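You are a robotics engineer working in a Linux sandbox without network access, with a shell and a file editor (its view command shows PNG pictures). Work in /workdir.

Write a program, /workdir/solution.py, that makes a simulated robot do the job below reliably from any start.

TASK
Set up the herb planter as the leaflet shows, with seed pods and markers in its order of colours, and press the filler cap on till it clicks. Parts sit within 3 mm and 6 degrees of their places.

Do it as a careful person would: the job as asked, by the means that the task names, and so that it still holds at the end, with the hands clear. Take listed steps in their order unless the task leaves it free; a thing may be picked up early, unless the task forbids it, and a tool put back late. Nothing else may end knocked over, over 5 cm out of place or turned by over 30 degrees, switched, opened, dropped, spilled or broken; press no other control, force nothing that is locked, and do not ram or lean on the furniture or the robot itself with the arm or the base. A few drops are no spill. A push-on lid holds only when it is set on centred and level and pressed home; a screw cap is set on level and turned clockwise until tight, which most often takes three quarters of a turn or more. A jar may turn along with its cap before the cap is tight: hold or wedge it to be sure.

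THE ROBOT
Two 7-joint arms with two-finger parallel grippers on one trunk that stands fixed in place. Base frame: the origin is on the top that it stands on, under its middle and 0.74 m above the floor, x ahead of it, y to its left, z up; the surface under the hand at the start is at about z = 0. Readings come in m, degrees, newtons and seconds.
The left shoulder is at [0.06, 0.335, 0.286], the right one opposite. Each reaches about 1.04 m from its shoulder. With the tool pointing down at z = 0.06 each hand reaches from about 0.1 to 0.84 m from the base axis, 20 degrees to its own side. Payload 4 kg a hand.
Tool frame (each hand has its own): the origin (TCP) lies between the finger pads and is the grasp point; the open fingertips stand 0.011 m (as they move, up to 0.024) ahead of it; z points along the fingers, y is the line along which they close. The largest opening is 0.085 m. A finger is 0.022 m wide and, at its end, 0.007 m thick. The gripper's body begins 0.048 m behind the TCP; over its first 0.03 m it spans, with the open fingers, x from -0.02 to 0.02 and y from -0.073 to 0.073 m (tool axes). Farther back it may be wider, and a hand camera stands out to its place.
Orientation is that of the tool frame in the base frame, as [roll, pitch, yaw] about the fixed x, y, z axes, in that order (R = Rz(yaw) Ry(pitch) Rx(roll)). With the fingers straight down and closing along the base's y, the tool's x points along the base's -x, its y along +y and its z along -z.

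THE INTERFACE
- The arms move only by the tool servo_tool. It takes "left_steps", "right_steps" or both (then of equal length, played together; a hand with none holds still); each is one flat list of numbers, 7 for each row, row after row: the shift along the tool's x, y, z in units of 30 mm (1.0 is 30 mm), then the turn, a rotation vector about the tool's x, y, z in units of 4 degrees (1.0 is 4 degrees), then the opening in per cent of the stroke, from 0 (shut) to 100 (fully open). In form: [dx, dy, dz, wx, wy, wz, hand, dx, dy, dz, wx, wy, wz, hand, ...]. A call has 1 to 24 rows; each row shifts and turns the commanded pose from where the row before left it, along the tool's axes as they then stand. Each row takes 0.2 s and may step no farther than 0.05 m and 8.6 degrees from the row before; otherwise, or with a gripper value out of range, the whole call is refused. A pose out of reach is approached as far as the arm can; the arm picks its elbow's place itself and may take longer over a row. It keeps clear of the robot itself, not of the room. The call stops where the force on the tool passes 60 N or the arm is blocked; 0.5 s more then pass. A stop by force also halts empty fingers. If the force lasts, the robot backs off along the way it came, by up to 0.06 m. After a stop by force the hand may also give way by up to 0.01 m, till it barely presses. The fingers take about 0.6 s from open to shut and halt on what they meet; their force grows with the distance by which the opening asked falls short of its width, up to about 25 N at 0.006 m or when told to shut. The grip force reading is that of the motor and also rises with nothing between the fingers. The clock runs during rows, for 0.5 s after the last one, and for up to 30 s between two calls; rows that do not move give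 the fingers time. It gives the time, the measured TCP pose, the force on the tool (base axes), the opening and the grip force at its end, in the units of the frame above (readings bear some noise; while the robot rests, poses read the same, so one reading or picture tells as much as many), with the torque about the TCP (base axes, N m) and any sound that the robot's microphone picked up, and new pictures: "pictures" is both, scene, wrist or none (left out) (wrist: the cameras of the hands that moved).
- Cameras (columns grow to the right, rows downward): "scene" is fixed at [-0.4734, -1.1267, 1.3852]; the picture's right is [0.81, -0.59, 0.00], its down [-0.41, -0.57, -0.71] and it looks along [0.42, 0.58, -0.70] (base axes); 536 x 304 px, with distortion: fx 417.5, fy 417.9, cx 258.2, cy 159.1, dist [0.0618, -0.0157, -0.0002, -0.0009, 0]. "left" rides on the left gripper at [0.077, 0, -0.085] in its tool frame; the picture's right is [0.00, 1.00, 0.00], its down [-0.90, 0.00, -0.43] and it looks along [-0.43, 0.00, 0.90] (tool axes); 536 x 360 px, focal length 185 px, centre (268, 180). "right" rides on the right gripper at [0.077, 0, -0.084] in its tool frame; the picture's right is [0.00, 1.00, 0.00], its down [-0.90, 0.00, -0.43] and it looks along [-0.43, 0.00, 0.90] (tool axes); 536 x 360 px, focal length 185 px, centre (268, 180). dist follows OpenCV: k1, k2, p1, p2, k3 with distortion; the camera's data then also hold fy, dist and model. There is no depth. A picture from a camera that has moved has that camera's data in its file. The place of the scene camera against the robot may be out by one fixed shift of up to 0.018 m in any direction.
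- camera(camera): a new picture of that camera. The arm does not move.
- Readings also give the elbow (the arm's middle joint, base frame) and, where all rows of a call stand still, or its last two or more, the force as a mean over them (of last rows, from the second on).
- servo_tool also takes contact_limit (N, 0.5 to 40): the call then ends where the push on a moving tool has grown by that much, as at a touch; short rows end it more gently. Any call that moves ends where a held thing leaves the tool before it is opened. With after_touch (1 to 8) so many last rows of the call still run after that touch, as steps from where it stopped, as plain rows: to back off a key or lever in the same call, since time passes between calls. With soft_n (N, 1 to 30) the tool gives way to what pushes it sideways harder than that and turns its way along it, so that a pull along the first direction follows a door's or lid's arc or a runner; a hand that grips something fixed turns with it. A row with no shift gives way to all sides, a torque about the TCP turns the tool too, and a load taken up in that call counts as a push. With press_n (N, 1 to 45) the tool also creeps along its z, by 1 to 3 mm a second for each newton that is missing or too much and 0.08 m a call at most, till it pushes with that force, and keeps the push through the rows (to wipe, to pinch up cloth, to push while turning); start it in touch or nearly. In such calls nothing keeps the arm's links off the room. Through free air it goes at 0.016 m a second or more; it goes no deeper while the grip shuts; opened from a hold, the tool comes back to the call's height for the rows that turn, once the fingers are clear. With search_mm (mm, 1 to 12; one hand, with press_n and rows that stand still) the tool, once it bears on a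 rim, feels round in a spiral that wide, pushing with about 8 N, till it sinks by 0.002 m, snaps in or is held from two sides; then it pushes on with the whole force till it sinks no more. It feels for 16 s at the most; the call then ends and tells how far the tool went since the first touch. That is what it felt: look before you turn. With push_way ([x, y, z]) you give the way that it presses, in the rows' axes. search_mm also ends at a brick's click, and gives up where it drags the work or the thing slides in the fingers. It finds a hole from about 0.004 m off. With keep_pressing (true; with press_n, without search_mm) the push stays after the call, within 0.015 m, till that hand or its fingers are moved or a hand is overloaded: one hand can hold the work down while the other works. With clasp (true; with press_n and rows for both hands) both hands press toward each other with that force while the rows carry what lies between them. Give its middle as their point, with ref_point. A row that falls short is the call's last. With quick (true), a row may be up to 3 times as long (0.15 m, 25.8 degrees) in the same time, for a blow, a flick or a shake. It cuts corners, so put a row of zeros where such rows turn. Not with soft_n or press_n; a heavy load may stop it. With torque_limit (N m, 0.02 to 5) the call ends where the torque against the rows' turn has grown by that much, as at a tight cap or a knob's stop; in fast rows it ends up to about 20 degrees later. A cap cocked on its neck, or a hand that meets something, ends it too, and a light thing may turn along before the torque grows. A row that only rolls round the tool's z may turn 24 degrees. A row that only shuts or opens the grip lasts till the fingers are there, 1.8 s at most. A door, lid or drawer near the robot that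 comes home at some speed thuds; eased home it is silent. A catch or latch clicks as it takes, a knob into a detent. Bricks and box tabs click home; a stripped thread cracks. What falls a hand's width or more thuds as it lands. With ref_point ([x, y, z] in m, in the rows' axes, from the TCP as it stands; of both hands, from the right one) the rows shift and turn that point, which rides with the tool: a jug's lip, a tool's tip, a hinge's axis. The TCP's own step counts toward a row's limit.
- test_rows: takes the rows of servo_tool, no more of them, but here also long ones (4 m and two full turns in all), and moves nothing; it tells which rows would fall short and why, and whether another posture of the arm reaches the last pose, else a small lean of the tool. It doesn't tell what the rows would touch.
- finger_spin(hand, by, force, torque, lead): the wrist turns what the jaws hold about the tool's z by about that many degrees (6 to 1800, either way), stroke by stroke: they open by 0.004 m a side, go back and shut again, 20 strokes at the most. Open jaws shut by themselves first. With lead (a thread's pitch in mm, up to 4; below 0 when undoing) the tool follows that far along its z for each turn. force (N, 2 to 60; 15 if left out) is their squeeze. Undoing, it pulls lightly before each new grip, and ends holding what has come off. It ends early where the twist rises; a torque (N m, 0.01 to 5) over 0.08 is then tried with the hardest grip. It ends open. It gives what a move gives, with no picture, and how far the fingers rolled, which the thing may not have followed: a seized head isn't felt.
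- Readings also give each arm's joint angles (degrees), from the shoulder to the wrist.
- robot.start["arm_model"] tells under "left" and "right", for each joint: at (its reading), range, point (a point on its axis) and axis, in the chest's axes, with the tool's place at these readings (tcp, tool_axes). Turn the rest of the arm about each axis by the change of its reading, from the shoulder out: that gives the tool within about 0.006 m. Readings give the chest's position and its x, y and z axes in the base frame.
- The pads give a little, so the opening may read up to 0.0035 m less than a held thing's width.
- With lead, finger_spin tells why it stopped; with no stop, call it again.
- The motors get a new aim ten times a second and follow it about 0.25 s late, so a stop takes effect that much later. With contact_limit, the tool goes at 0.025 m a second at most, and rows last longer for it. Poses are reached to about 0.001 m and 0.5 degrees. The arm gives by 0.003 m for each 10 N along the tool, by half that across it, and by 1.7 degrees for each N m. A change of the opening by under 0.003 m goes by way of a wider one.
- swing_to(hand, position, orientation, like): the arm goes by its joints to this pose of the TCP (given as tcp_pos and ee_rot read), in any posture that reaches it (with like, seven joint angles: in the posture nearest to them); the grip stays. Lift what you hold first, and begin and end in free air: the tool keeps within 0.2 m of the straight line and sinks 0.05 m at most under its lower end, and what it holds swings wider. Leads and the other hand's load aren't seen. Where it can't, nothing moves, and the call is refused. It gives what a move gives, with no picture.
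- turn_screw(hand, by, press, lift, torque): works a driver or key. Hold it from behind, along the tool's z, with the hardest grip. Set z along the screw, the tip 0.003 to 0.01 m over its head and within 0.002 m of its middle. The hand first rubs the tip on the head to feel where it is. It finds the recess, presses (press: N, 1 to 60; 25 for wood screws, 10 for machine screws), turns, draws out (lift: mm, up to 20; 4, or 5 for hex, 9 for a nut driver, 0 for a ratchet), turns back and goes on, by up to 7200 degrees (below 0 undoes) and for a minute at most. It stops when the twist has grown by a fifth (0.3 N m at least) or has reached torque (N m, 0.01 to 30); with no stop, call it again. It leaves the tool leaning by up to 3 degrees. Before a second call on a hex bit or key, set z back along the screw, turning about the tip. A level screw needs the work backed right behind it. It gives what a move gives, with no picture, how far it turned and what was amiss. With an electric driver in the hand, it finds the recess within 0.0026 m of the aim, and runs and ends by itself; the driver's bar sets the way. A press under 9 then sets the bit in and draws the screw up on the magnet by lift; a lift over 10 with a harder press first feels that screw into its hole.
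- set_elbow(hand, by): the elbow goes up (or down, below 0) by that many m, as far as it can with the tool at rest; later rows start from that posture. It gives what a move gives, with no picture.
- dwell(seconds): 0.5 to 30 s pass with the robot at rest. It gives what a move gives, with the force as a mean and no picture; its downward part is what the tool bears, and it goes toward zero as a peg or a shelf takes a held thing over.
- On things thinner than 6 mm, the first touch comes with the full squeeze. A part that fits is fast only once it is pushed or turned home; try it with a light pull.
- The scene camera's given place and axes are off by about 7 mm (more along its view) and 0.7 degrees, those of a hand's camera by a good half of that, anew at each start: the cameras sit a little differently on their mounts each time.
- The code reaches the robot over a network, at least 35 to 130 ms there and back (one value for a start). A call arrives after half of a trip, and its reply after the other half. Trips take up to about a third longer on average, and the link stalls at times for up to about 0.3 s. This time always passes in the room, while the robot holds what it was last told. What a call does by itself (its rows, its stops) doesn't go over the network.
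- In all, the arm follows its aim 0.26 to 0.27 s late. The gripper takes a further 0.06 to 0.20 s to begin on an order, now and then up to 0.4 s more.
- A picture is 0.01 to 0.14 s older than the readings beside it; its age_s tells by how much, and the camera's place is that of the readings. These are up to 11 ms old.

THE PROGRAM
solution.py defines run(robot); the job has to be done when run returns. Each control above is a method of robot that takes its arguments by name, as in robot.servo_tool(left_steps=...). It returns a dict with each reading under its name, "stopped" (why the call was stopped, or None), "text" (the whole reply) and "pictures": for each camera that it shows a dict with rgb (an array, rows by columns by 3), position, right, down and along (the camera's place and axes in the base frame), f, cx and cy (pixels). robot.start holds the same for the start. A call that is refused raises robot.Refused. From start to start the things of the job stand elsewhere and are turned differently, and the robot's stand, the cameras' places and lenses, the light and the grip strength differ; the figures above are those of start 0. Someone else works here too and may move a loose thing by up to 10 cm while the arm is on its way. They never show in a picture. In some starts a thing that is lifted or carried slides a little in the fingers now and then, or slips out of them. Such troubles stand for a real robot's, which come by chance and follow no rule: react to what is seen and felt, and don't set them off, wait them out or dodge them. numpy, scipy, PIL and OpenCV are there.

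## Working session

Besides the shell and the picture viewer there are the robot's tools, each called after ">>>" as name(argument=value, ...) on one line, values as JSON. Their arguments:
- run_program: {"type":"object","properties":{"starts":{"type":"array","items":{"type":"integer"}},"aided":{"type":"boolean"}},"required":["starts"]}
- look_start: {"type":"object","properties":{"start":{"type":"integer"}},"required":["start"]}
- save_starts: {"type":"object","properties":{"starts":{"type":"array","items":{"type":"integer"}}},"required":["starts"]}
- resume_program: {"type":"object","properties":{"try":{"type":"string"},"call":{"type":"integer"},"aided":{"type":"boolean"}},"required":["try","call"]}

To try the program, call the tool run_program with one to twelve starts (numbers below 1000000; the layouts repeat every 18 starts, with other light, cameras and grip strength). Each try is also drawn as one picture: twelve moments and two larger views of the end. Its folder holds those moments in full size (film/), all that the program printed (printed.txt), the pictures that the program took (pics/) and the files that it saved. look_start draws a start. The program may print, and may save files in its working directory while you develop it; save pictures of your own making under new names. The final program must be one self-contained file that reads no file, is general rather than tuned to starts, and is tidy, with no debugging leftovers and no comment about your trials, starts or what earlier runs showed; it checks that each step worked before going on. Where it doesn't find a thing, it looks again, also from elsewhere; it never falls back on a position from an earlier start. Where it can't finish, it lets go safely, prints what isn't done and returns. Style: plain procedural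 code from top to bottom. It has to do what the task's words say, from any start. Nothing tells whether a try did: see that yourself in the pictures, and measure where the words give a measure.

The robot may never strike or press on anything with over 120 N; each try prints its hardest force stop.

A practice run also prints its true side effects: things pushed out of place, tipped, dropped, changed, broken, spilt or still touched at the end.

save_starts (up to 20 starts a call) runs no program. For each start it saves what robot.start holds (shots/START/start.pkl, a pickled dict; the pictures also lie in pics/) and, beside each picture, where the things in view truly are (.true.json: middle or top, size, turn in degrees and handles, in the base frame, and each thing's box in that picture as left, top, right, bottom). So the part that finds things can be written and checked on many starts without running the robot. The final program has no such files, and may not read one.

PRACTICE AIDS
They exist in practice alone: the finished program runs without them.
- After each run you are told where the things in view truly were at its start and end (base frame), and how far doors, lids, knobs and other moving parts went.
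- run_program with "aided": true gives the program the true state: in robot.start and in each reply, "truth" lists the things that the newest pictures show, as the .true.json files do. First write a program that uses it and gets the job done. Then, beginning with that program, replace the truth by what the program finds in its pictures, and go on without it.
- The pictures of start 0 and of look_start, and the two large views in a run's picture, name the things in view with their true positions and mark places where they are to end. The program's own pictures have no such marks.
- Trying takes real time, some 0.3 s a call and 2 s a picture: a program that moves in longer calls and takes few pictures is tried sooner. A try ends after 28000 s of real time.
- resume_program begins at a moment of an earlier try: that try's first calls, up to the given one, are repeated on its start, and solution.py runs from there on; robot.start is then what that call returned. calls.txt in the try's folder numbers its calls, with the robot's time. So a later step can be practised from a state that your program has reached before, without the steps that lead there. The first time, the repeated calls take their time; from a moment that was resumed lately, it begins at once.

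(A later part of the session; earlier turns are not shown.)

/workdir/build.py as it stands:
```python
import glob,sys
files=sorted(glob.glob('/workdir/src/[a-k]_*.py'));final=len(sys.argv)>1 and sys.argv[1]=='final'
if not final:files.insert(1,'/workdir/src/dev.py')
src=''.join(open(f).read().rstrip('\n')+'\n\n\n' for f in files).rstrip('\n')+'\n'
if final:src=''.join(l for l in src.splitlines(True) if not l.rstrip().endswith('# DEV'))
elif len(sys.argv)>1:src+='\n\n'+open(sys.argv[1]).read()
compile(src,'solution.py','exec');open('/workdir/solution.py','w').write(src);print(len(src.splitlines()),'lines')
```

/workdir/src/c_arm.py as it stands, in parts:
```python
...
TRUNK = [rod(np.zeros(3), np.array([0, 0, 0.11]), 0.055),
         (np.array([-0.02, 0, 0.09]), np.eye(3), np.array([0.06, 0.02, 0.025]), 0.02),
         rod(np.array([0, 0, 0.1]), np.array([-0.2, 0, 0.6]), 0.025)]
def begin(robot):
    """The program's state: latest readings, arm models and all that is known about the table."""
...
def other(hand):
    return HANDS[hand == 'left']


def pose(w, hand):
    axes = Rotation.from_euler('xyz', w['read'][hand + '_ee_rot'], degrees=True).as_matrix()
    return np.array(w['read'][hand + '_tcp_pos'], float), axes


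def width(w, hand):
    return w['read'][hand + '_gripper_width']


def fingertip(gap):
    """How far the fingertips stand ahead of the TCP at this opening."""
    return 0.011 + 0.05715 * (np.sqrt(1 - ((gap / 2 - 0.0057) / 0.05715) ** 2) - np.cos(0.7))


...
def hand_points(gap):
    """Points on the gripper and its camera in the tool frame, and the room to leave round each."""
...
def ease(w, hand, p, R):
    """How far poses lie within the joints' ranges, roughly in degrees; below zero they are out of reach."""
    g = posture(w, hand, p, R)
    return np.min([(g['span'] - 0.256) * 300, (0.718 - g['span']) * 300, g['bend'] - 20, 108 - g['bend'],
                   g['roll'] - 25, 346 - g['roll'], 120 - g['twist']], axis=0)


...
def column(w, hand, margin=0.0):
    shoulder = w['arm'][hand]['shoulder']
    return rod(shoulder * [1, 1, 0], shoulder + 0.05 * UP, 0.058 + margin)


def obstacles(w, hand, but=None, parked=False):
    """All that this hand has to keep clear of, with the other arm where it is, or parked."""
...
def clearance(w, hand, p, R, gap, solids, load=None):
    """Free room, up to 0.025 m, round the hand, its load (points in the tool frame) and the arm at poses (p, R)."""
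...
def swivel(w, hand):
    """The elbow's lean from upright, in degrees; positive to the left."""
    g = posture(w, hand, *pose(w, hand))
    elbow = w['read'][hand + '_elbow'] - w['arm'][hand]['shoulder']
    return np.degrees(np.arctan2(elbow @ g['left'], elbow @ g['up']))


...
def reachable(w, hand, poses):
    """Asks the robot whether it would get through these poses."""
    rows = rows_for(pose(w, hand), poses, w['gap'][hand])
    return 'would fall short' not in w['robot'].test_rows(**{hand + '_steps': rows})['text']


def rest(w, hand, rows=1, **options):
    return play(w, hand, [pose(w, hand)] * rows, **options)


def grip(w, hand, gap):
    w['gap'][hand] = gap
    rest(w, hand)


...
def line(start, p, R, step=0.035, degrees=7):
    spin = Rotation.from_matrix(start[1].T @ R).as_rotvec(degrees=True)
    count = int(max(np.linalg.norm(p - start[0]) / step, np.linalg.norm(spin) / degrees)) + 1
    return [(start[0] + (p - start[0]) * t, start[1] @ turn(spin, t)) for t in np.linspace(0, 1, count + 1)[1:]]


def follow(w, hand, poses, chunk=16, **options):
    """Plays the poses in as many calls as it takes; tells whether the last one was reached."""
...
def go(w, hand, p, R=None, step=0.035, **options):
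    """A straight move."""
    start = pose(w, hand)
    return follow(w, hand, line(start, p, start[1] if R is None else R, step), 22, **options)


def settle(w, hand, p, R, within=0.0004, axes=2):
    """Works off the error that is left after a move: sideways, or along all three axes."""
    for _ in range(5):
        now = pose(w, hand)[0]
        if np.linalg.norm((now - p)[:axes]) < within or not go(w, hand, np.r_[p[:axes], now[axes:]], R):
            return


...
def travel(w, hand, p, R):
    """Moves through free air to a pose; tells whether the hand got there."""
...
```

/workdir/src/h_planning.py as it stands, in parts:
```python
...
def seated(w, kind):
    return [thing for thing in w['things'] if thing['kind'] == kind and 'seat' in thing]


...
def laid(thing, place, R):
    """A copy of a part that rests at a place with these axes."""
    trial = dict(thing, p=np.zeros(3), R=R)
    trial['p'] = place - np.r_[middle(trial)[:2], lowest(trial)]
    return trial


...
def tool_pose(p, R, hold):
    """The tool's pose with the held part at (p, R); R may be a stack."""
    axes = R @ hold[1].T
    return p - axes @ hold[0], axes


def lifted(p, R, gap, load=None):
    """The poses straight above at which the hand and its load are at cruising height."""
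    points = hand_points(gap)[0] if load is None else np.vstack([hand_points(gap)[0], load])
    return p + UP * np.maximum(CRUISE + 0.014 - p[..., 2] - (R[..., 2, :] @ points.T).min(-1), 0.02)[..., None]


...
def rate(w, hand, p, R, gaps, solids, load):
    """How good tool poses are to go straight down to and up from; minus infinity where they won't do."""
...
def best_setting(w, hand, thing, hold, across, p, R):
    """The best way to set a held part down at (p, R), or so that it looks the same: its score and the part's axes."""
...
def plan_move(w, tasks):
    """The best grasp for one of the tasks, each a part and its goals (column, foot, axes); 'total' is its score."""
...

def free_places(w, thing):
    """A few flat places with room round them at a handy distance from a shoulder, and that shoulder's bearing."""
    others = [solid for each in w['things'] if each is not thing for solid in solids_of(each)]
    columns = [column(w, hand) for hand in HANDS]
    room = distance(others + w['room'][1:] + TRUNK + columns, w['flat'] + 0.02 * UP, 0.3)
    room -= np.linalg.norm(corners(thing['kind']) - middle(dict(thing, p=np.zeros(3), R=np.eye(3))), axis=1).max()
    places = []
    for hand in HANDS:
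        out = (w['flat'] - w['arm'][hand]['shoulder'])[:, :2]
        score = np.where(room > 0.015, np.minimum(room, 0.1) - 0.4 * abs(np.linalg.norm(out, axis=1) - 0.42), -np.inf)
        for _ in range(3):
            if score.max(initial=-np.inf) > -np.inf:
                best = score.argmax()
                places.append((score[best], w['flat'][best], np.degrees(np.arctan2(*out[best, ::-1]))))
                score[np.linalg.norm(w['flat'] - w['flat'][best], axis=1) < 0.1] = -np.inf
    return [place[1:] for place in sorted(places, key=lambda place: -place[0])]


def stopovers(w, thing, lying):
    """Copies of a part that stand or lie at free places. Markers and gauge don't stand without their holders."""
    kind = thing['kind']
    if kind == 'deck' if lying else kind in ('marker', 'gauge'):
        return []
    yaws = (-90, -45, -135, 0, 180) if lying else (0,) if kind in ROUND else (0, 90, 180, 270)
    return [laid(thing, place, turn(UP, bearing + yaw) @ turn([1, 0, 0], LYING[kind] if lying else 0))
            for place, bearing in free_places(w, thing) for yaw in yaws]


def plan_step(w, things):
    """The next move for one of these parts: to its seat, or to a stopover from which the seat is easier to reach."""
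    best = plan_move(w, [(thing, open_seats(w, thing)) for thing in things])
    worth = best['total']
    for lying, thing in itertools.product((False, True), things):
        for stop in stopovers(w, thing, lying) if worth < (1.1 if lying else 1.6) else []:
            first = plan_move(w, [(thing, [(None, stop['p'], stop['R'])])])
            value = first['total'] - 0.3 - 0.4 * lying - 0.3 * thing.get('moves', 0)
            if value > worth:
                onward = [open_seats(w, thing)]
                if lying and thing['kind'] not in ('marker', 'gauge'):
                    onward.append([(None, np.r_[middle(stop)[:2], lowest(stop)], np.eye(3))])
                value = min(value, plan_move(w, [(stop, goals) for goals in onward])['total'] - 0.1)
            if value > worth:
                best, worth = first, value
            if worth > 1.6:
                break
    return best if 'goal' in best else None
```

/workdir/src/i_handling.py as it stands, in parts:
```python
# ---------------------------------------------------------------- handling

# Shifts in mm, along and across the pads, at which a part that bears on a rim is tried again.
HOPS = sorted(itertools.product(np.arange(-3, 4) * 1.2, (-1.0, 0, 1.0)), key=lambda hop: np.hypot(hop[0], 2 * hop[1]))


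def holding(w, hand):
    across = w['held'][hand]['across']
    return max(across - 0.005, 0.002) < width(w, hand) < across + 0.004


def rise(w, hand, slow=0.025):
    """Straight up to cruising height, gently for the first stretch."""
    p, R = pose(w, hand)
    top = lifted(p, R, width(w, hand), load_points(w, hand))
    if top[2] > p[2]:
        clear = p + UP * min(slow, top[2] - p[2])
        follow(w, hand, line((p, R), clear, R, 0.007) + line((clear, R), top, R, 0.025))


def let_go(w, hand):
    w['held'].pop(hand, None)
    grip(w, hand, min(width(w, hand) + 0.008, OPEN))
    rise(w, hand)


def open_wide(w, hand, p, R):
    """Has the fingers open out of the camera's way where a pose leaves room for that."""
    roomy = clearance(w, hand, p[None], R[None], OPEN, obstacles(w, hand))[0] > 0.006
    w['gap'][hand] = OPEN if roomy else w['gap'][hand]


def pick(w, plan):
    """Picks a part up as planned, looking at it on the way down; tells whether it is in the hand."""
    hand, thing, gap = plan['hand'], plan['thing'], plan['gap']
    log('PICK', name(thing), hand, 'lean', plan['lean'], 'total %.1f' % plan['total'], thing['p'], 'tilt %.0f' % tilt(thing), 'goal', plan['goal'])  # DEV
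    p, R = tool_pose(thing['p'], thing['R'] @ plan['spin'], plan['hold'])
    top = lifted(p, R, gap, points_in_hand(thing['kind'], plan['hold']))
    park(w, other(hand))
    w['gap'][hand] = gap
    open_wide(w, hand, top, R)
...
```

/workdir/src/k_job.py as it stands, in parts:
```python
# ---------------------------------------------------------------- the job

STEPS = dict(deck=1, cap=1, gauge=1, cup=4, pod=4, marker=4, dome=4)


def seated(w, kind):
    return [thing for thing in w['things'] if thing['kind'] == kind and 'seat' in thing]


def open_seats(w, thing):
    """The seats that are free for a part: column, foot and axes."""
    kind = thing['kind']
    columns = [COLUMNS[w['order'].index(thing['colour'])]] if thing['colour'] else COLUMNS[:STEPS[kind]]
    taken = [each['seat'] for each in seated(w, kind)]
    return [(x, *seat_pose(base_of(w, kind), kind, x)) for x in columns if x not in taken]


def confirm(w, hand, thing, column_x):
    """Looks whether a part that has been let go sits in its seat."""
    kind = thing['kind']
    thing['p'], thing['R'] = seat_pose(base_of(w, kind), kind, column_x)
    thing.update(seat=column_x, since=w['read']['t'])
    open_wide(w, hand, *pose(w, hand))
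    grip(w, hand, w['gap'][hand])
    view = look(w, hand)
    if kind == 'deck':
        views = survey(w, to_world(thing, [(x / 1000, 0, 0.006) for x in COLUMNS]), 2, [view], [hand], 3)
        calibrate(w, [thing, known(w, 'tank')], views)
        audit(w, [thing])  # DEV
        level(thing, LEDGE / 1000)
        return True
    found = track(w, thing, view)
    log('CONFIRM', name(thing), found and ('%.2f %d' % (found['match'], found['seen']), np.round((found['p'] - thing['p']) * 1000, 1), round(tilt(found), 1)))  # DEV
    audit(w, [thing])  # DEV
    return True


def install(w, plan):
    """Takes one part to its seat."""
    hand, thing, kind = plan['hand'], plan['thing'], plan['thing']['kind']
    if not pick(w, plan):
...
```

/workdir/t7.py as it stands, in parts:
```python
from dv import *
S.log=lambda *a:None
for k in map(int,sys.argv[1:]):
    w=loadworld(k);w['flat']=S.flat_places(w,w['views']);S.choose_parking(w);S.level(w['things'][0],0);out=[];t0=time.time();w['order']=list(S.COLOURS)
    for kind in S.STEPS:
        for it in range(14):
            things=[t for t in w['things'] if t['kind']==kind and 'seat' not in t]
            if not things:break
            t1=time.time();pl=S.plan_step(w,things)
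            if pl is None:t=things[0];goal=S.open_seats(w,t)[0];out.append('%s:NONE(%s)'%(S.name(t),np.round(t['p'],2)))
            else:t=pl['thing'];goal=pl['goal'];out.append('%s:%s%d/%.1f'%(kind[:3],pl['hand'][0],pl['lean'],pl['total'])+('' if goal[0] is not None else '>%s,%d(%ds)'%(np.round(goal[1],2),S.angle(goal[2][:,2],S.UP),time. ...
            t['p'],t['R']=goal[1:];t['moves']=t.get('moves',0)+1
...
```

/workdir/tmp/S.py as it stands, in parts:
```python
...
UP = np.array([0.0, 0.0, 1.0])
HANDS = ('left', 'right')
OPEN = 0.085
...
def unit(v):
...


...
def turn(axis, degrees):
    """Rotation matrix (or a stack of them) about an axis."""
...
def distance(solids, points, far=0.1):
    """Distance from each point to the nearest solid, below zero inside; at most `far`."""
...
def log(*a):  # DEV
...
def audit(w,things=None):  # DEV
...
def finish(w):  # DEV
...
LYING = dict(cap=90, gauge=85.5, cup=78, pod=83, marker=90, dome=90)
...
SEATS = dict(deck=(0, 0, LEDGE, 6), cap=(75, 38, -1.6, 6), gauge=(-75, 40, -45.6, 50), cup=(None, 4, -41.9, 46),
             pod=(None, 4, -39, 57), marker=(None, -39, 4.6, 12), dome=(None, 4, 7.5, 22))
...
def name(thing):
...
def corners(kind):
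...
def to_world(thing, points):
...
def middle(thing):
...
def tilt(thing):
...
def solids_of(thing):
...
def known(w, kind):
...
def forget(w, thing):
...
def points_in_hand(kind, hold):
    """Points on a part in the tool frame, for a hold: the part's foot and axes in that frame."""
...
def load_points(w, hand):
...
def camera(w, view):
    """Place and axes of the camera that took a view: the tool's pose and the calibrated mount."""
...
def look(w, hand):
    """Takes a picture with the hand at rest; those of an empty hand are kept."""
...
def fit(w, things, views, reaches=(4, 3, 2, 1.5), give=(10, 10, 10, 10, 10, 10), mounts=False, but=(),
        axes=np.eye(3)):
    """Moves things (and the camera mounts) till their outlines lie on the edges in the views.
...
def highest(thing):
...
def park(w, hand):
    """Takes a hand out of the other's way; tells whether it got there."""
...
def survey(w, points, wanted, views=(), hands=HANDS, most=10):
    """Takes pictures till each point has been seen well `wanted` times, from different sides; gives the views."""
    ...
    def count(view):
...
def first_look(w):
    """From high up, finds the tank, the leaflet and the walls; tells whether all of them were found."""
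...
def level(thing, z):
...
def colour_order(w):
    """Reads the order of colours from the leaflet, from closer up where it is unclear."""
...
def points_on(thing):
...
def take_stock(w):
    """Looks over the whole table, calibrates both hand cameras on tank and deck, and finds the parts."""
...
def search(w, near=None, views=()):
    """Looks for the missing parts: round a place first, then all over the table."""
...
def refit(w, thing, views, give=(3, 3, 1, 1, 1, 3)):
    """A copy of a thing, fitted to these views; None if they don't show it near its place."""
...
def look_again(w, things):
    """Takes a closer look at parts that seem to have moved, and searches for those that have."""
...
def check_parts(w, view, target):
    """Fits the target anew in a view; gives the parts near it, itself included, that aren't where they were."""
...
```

```bash
cd /workdir && python - <<'E'
def sub(f,a,b,n=1):
    s=open(f).read();assert s.count(a)>=1,(f,a);open(f,'w').write(s.replace(a,b) if n==0 else s.replace(a,b,n))
sub('src/c_arm.py',"g['roll'] - 25, 346 - g['roll']","(g['roll'] - 10) * 0.6, 346 - g['roll']")
sub('src/c_arm.py',"    return 'would fall short' not in w['robot'].test_rows(**{hand + '_steps': rows})['text']",
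"    text = w['robot'].test_rows(**{hand + '_steps': rows})['text']\n    log('   test', text[:200])  # DEV\n    return 'hand would fall short' not in text")
f='src/h_planning.py'
sub(f,"""                value = min(value, plan_move(w, [(stop, goals) for goals in onward])['total'] - 0.1)
""","""                second = plan_move(w, [(stop, goals) for goals in onward])['total']
                value = -np.logaddexp(-4 * value, -4 * second) / 4
""")
sub(f,"            if worth > 1.6:\n","            if worth > (1.3 if lying else 1.6):\n")
sub(f,"""    room -= np.linalg.norm(corners(thing['kind']) - middle(dict(thing, p=np.zeros(3), R=np.eye(3))), axis=1).max()
""","")
sub(f,"np.where(room > 0.015, np.minimum(room, 0.1) -","np.where(room > 0.05, np.minimum(room, 0.14) -")
sub(f,"""    return [laid(thing, place, turn(UP, bearing + yaw) @ turn([1, 0, 0], LYING[kind] if lying else 0))
            for place, bearing in free_places(w, thing) for yaw in yaws]
""","""    stops = [laid(thing, place, turn(UP, bearing + yaw) @ turn([1, 0, 0], LYING[kind] if lying else 0))
             for place, bearing in free_places(w, thing) for yaw in yaws]
    return [stop for stop in stops if distance(neighbours(w, thing), points_in_hand(kind, (stop['p'], stop['R']))).min() > 0.015]
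""")
sub(f,"""    others = [solid for each in w['things'] if each is not thing for solid in solids_of(each)]
    columns = [column(w, hand) for hand in HANDS]
    room = distance(others + w['room'][1:] + TRUNK + columns, w['flat'] + 0.02 * UP, 0.3)
    places = []
""","""    room, places = distance(neighbours(w, thing), w['flat'] + 0.02 * UP, 0.3), []
""")
sub(f,"def free_places(",'''def neighbours(w, thing):
    others = [solid for each in w['things'] if each is not thing for solid in solids_of(each)]
    return others + w['room'][1:] + TRUNK + [column(w, hand) for hand in HANDS]


def free_places(''')

open('src/i_handling.py','w').write('''# ---------------------------------------------------------------- handling

# Shifts in mm, along and across the pads, at which a part that bears on a rim is tried again.
HOPS = sorted(itertools.product(np.arange(-3, 4) * 1.2, (-1.0, 0, 1.0)), key=lambda hop: np.hypot(hop[0], 2 * hop[1]))


def holding(w, hand):
    across = w['held'][hand]['across']
    return max(across - 0.005, 0.002) < width(w, hand) < across + 0.004


def rise(w, hand, slow=0.025):
    """Straight up to cruising height, gently for the first stretch; away from the other arm if that is in the way."""
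    p, R = pose(w, hand)
    top = lifted(p, R, width(w, hand), load_points(w, hand), 0)
    if top[2] > p[2] + 0.001:
        clear = p + UP * min(slow, top[2] - p[2])
        if not follow(w, hand, line((p, R), clear, R, 0.007) + line((clear, R), top, R, 0.025)) and not w['read']['stopped']:
            go(w, hand, top + 0.03 * unit((p - w['arm'][other(hand)]['shoulder']) * [1, 1, 0]), R, step=0.01)


def let_go(w, hand):
    w['held'].pop(hand, None)
    grip(w, hand, min(width(w, hand) + 0.008, OPEN))
    rise(w, hand)


def open_wide(w, hand, p, R):
    """Has the fingers open out of the camera's way where a pose leaves room for that."""
    roomy = clearance(w, hand, p[None], R[None], OPEN, obstacles(w, hand))[0] > 0.006
    w['gap'][hand] = OPEN if roomy else w['gap'][hand]


def hover(w, hand, p, R, load):
    """Travels to cruising height over a pose; tells whether the hand is there and can go down and up again."""
    top = lifted(p, R, w['gap'][hand], load)
    if not (park(w, other(hand)) and travel(w, hand, top, R)):
        return False
    return reachable(w, hand, [(p + (top - p) * t, R) for t in (0.75, 0.5, 0.25, 0, 0.25, 0.5, 0.75, 1)])


def pick(w, plan):
    """Picks a part up as planned, looking at it on the way down; tells whether it is in the hand."""
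    hand, thing, gap = plan['hand'], plan['thing'], plan['gap']
    log('PICK', name(thing), hand, 'lean', plan['lean'], 'total %.1f' % plan['total'], thing['p'], 'tilt %.0f' % tilt(thing), 'goal', plan['goal'][0], 't', w['read']['t'])  # DEV
    p, R = tool_pose(thing['p'], thing['R'] @ plan['spin'], plan['hold'])
    load = points_in_hand(thing['kind'], plan['hold'])
    w['gap'][hand] = gap
    open_wide(w, hand, lifted(p, R, gap, load), R)
    if not hover(w, hand, p, R, load):
        log('NO HOVER')  # DEV
        w['failed'].append((hand, p, R))
        return False
    for near in (False, True):
        if near:
            w['gap'][hand] = gap
            go(w, hand, np.r_[p[:2], pose(w, hand)[0][2]], R)
            go(w, hand, np.r_[p[:2], highest(thing) + 0.008 - (hand_points(gap)[0] @ R[2]).min()], R, step=0.015)
        doubtful = check_parts(w, look(w, hand), thing)
        audit(w, [thing])  # DEV
        if doubtful:
            w['failed'] += [(hand, p, R)] * any(each is thing for each in doubtful)
            rise(w, hand)
            look_again(w, doubtful)
            return False
        p, R = tool_pose(thing['p'], thing['R'] @ plan['spin'], plan['hold'])
    settle(w, hand, p, R, 0.0007)
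    if go(w, hand, p, R, step=0.005, contact_limit=4):
        settle(w, hand, p, R, 0.0007, 3)
    if pose(w, hand)[0][2] < p[2] + 0.003:
        at, axes = pose(w, hand)
        hold = axes.T @ (thing['p'] - at) * [1, 0, 1], plan['hold'][1] @ plan['spin'].T
        thing.update(across=plan['across'], origin=(thing['p'], thing['R']), hold=hold, first_hold=hold)
        w['held'][hand] = thing
        grip(w, hand, 0)
        if holding(w, hand):
            rise(w, hand, SEATS[thing['kind']][3] / 1000 + 0.01)
            return True
        del w['held'][hand]
        grip(w, hand, gap)
    log('PICK FAILED')  # DEV
    w['failed'].append((hand, p, R))
    rise(w, hand)
    look_again(w, [thing])
    return False


def measure_hold(w, hand, view):
    """Finds how the part sits between the pads, where it can slide and swivel."""
    thing, (p, R) = w['held'][hand], view['tool']

    def attempt(hold, x=0.0, z=0.0, swivel_by=0.0):
        swung = R @ turn([0, 1, 0], swivel_by)
        trial = dict(thing, p=p + R @ [x, 0, z] + swung @ hold[0], R=swung @ hold[1])
        fit(w, [trial], [view], (4, 3, 2, 1.5), give=(2, 0.2, 2, 0.3, 3, 0.3), but=[thing], axes=R)
        return trial
    best = max(attempt(thing['first_hold']), attempt(thing['hold']), key=lambda trial: trial['match'])
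    first = best['match']  # DEV
    if best['match'] < 0.55:
        shifts = itertools.product((-0.005, 0, 0.005), (0, 0.005, 0.01), (-12, 0, 12))
        rival = max((attempt(thing['hold'], *shift) for shift in shifts), key=lambda trial: trial['match'])
        best = rival if rival['match'] > best['match'] + 0.2 else best
    thing.update(p=p + R @ thing['hold'][0], R=R @ thing['hold'][1])
    log('  hold', name(thing), 'match %.2f %d first %.2f' % (best['match'], best['seen'], first), 'shift', np.round(R.T @ (best['p'] - thing['p']) * 1000, 1), np.round(Rotation.from_matrix(R.T @ best['R'] @ thing['R'].T @ R).as_rotvec(degrees=True), 1))  # DEV
    audit(w, [thing, best])  # DEV
    if best['match'] > 0.4:
        thing.update(p=best['p'], R=best['R'], hold=(R.T @ (best['p'] - p), R.T @ best['R']))


def lower(w, hand, p, R, short):
    """Goes down till the part bears, and hops about where that is on a rim; tells whether it came down to p."""
    across = unit(R[:, 1] * [1, 1, 0])
    for hop in HOPS[:3] if w['held'][hand]['kind'] in ('cup', 'pod') else HOPS:
        aim = p + np.array([np.cross(across, UP), across]).T @ hop / 1000
        settle(w, hand, aim, R)
        go(w, hand, aim - UP * 0.008, R, step=0.003, contact_limit=4)
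        at = pose(w, hand)[0]
        log('  lower', np.round(hop, 1), np.round((at - p) * 1000, 1))  # DEV
        if not holding(w, hand) or at[2] < p[2] + short:
            return holding(w, hand)
        go(w, hand, at + UP * 0.003, R)
    return False


def put(w, hand, p, R, depth):
    """Brings the held part over the pose (p, R) and lowers it there, `depth` deep into its seat."""
    thing = w['held'][hand]
    for _ in range(3):
        score, axes = best_setting(w, hand, thing, thing['hold'], thing['across'], p, R)
        log('PUT', name(thing), 'score %.1f' % score, p)  # DEV
        if score == -np.inf or not holding(w, hand):
            return False
        at, to = tool_pose(p, axes, thing['hold'])
        if hover(w, hand, at, to, load_points(w, hand)) and holding(w, hand):
            measure_hold(w, hand, look(w, hand))
            at, to = tool_pose(p, axes, thing['hold'])
            if rate(w, hand, at[None], to[None], [thing['across']] * 2, obstacles(w, hand), None)[0] == -np.inf:
                continue
            go(w, hand, np.r_[at[:2], pose(w, hand)[0][2]], to, step=0.012)
            go(w, hand, at + UP * (depth + 0.004), to, step=0.012)
            if holding(w, hand) and lower(w, hand, at, to, max(0.0035, depth / 4)):
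                thing.update(p=p, R=axes, since=w['read']['t'])
                return True
            rise(w, hand)
        w['failed'].append((hand, at, to))
    return False


def set_aside(w, hand):
    """Puts the held part down where it came from or at a free place, and lets go of it."""
    thing = w['held'][hand]
    stops = stopovers(w, thing, False) + stopovers(w, thing, True)
    for p, R in [thing['origin']] + [(stop['p'], stop['R']) for stop in stops]:
        if not holding(w, hand) or put(w, hand, p, R, 0.045):
            break
    else:
        p, R = pose(w, hand)
        for place, _ in free_places(w, thing):
            if travel(w, hand, np.r_[place[:2], p[2]], R):
                break
        go(w, hand, pose(w, hand)[0] * [1, 1, 0], step=0.005, contact_limit=3)
    let_go(w, hand)


def press(w, hand, forces):
    """Presses straight down, harder each time, till a click is heard."""
    for force in forces:
        if 'snap' not in w['heard']:
            rest(w, hand, 6, press_n=force, push_way=(-pose(w, hand)[1][2]).tolist())


def press_with_fingertips(w, hand, cap):
    grip(w, hand, 0)
    R = pose(w, hand)[1]
    tip = [0.011 * np.clip(-R[2, 0] / 0.05, -1, 1), 0, fingertip(0)]
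    p = to_world(cap, UP * corners('cap')[:, 2].max()) - R @ tip
    go(w, hand, np.r_[p[:2], pose(w, hand)[0][2]], R)
    go(w, hand, p + UP * 0.008, R, step=0.012)
    settle(w, hand, p, R)
    go(w, hand, p - UP * 0.003, R, step=0.003, contact_limit=3)
    press(w, hand, (16, 24, 34))
    rise(w, hand)
''')
sub(f,'''def lifted(p, R, gap, load=None):
    """The poses straight above at which the hand and its load are at cruising height."""''','''def lifted(p, R, gap, load=None, least=0.02):
    """The poses straight above at which the hand and its load are at cruising height."""''')
sub(f,".min(-1), 0.02)",".min(-1), least)")

open('src/k_job.py','w').write('''# ---------------------------------------------------------------- the job

def sits(w, thing, views):
    """A part fitted to the views, if they show it in its seat."""
    found = refit(w, thing, views, (3, 3, 2, 2, 2, 3))
    if found and np.linalg.norm(middle(found) - middle(thing)) < 0.003 and tilt(found) < (1.2 if thing['kind'] == 'deck' else 5):
        return found
    return None


def follow_deck(w):
    """Fits the deck, which has some play in the tank, to the latest views of it."""
    deck = known(w, 'deck')
    views = [view for view in w['views'] if view['time'] >= deck['since'] and
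             np.linalg.norm(camera(w, view)[0] - deck['p']) < 0.3][-5:]
    before = deck['p']  # DEV
    fit(w, [deck], views, (2, 1.5), give=(1, 1, 0.3, 0.01, 0.01, 0.5))
    level(deck, deck['p'][2])
    log('  deck', np.round((deck['p'] - before) * 1000, 1), np.round((deck['p'] - known(w, 'tank')['p']) * 1000, 1), '%.2f' % deck['match'])  # DEV


def confirm(w, hand, thing, column_x):
    """Looks whether a part that has been let go sits in its seat; if not, finds out where it is."""
    thing['seat'] = column_x
    open_wide(w, hand, *pose(w, hand))
    grip(w, hand, w['gap'][hand])
    views = [look(w, hand)]
    if thing['kind'] == 'deck' or not sits(w, thing, views):
        views = survey(w, points_on(thing), 3, views, most=3)
    audit(w, [thing])  # DEV
    if sits(w, thing, views):
        follow_deck(w)
        return True
    log('NOT SEATED', name(thing))  # DEV
    del thing['seat']
    look_again(w, [thing])
    return False


def carry_out(w, plan):
    """Takes one part to its seat or to a stopover."""
    hand, thing, (column_x, p, R) = plan['hand'], plan['thing'], plan['goal']
    if not pick(w, plan):
        return
    w['heard'], thing['moves'] = '', thing.get('moves', 0) + 1
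    if not put(w, hand, p, R, 0.045 if column_x is None else SEATS[thing['kind']][3] / 1000):
        log('PUT FAILED', holding(w, hand))  # DEV
        if holding(w, hand):
            set_aside(w, hand)
            look_again(w, [thing])
        else:
            let_go(w, hand)
            forget(w, thing)
            search(w, pose(w, hand)[0])
    elif thing['kind'] == 'cap' and column_x is not None:
        press(w, hand, (14, 17, 20))
        let_go(w, hand)
        if 'snap' not in w['heard']:
            press_with_fingertips(w, hand, thing)
        w['clicked'] = confirm(w, hand, thing, column_x) and 'snap' in w['heard']
    else:
        let_go(w, hand)
        if column_x is not None:
            confirm(w, hand, thing, column_x)


def do_step(w, kind):
    """Installs all parts of one kind; tells whether they are all in place."""
    for _ in range(3 * STEPS[kind] + 7):
        loose = [thing for thing in w['things'] if thing['kind'] == kind and 'seat' not in thing]
        if len(seated(w, kind)) == STEPS[kind]:
            break
        plan = plan_step(w, loose)
        if plan:
            carry_out(w, plan)
        elif loose:
            log('NO PLAN', kind)  # DEV
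            look_again(w, loose)
        else:
            search(w)
    return len(seated(w, kind)) == STEPS[kind]


def set_up(w):
    if not first_look(w):
        print('The planter, its leaflet or the walls round them were not found.')
        return
    w['order'] = colour_order(w)
    if not w['order']:
        print('The order of colours could not be read from the leaflet.')
        return
    take_stock(w)
    for kind in STEPS:
        if not do_step(w, kind):
            log('STEP FAILED', kind)  # DEV
            if kind != 'deck': continue  # DEV
            return


def run(robot):
    w = begin(robot)
    try:
        set_up(w)
    except robot.Refused as refusal:
        print('A move was refused:', refusal)
    for hand in HANDS:
        if hand in w['held']:
            set_aside(w, hand)
        park(w, hand)
    undone = [f'{count - len(seated(w, kind))} x {kind}' for kind, count in STEPS.items() if len(seated(w, kind)) < count]
    undone += ['click of the cap'] * (not w.get('clicked'))
    print('Not done: ' + ', '.join(undone) if undone else 'The planter is set up.')
    finish(w)  # DEV
''')
E
python build.py; export OMP_NUM_THREADS=1; (timeout 560 python t7.py 9 10 > tmp/o1.txt 2>&1 &) ; sleep 3; timeout 550 python t7.py 12 ; sleep 5; cat tmp/o1.txt
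```

```text
1746 lines
12 125 dec:l0/3.0 cap:r10/2.7 gau:l0/3.3 cup:r10/2.9 cup:r10/2.9 cup:l10/2.9 pod:r-10/2.8 pod:l-10/2.8 pod:r90/2.3>[0.17 0.1  0.01],83(55s) pod:l-40/1.5 pod:r-90/1.6>[0.15 0.1  0.01],83(42s) pod:l-40/2.3 mar:l0/3.4 mar:r0/3.1 mar:l0/3.1 mar:l10/3.2 dom:r0/3.3 dom:r10/3.1 dom:r10/3.0 dom:r20/2.7
9 82 dec:r10/3.0 cap:l135/1.3>[ 0.47 -0.36  0.02],89(60s) cap:r50/1.1 gau:l0/3.3 cup:l0/3.0 cup:r10/2.9 cup:r20/2.7 cup:r50/2.0 pod:r0/2.9 pod:r10/2.8 pod:r10/2.8 pod:r40/2.2 mar:l0/3.4 mar:r0/3.2 mar:r0/3.3 mar:l0/3.2 dom:l0/3.3 dom:r10/3.1 dom:r10/3.0 dom:r20/2.9
10 33 dec:l0/2.5 cap:l40/2.2 gau:l0/3.3 cup:l0/3.0 cup:l10/2.9 cup:r10/2.9 cup:r60/1.6>[ 0.1  -0.15  0.  ],0(10s) cup:l0/2.9 pod:l0/2.9 pod:r0/2.9 pod:l0/2.9 pod:r-20/2.5 mar:l0/3.3 mar:l0/3.4 mar:l0/3.0 mar:l0/3.1 dom:l0/3.3 dom:r0/3.1 dom:l-10/3.0 dom:r-10/3.0
```

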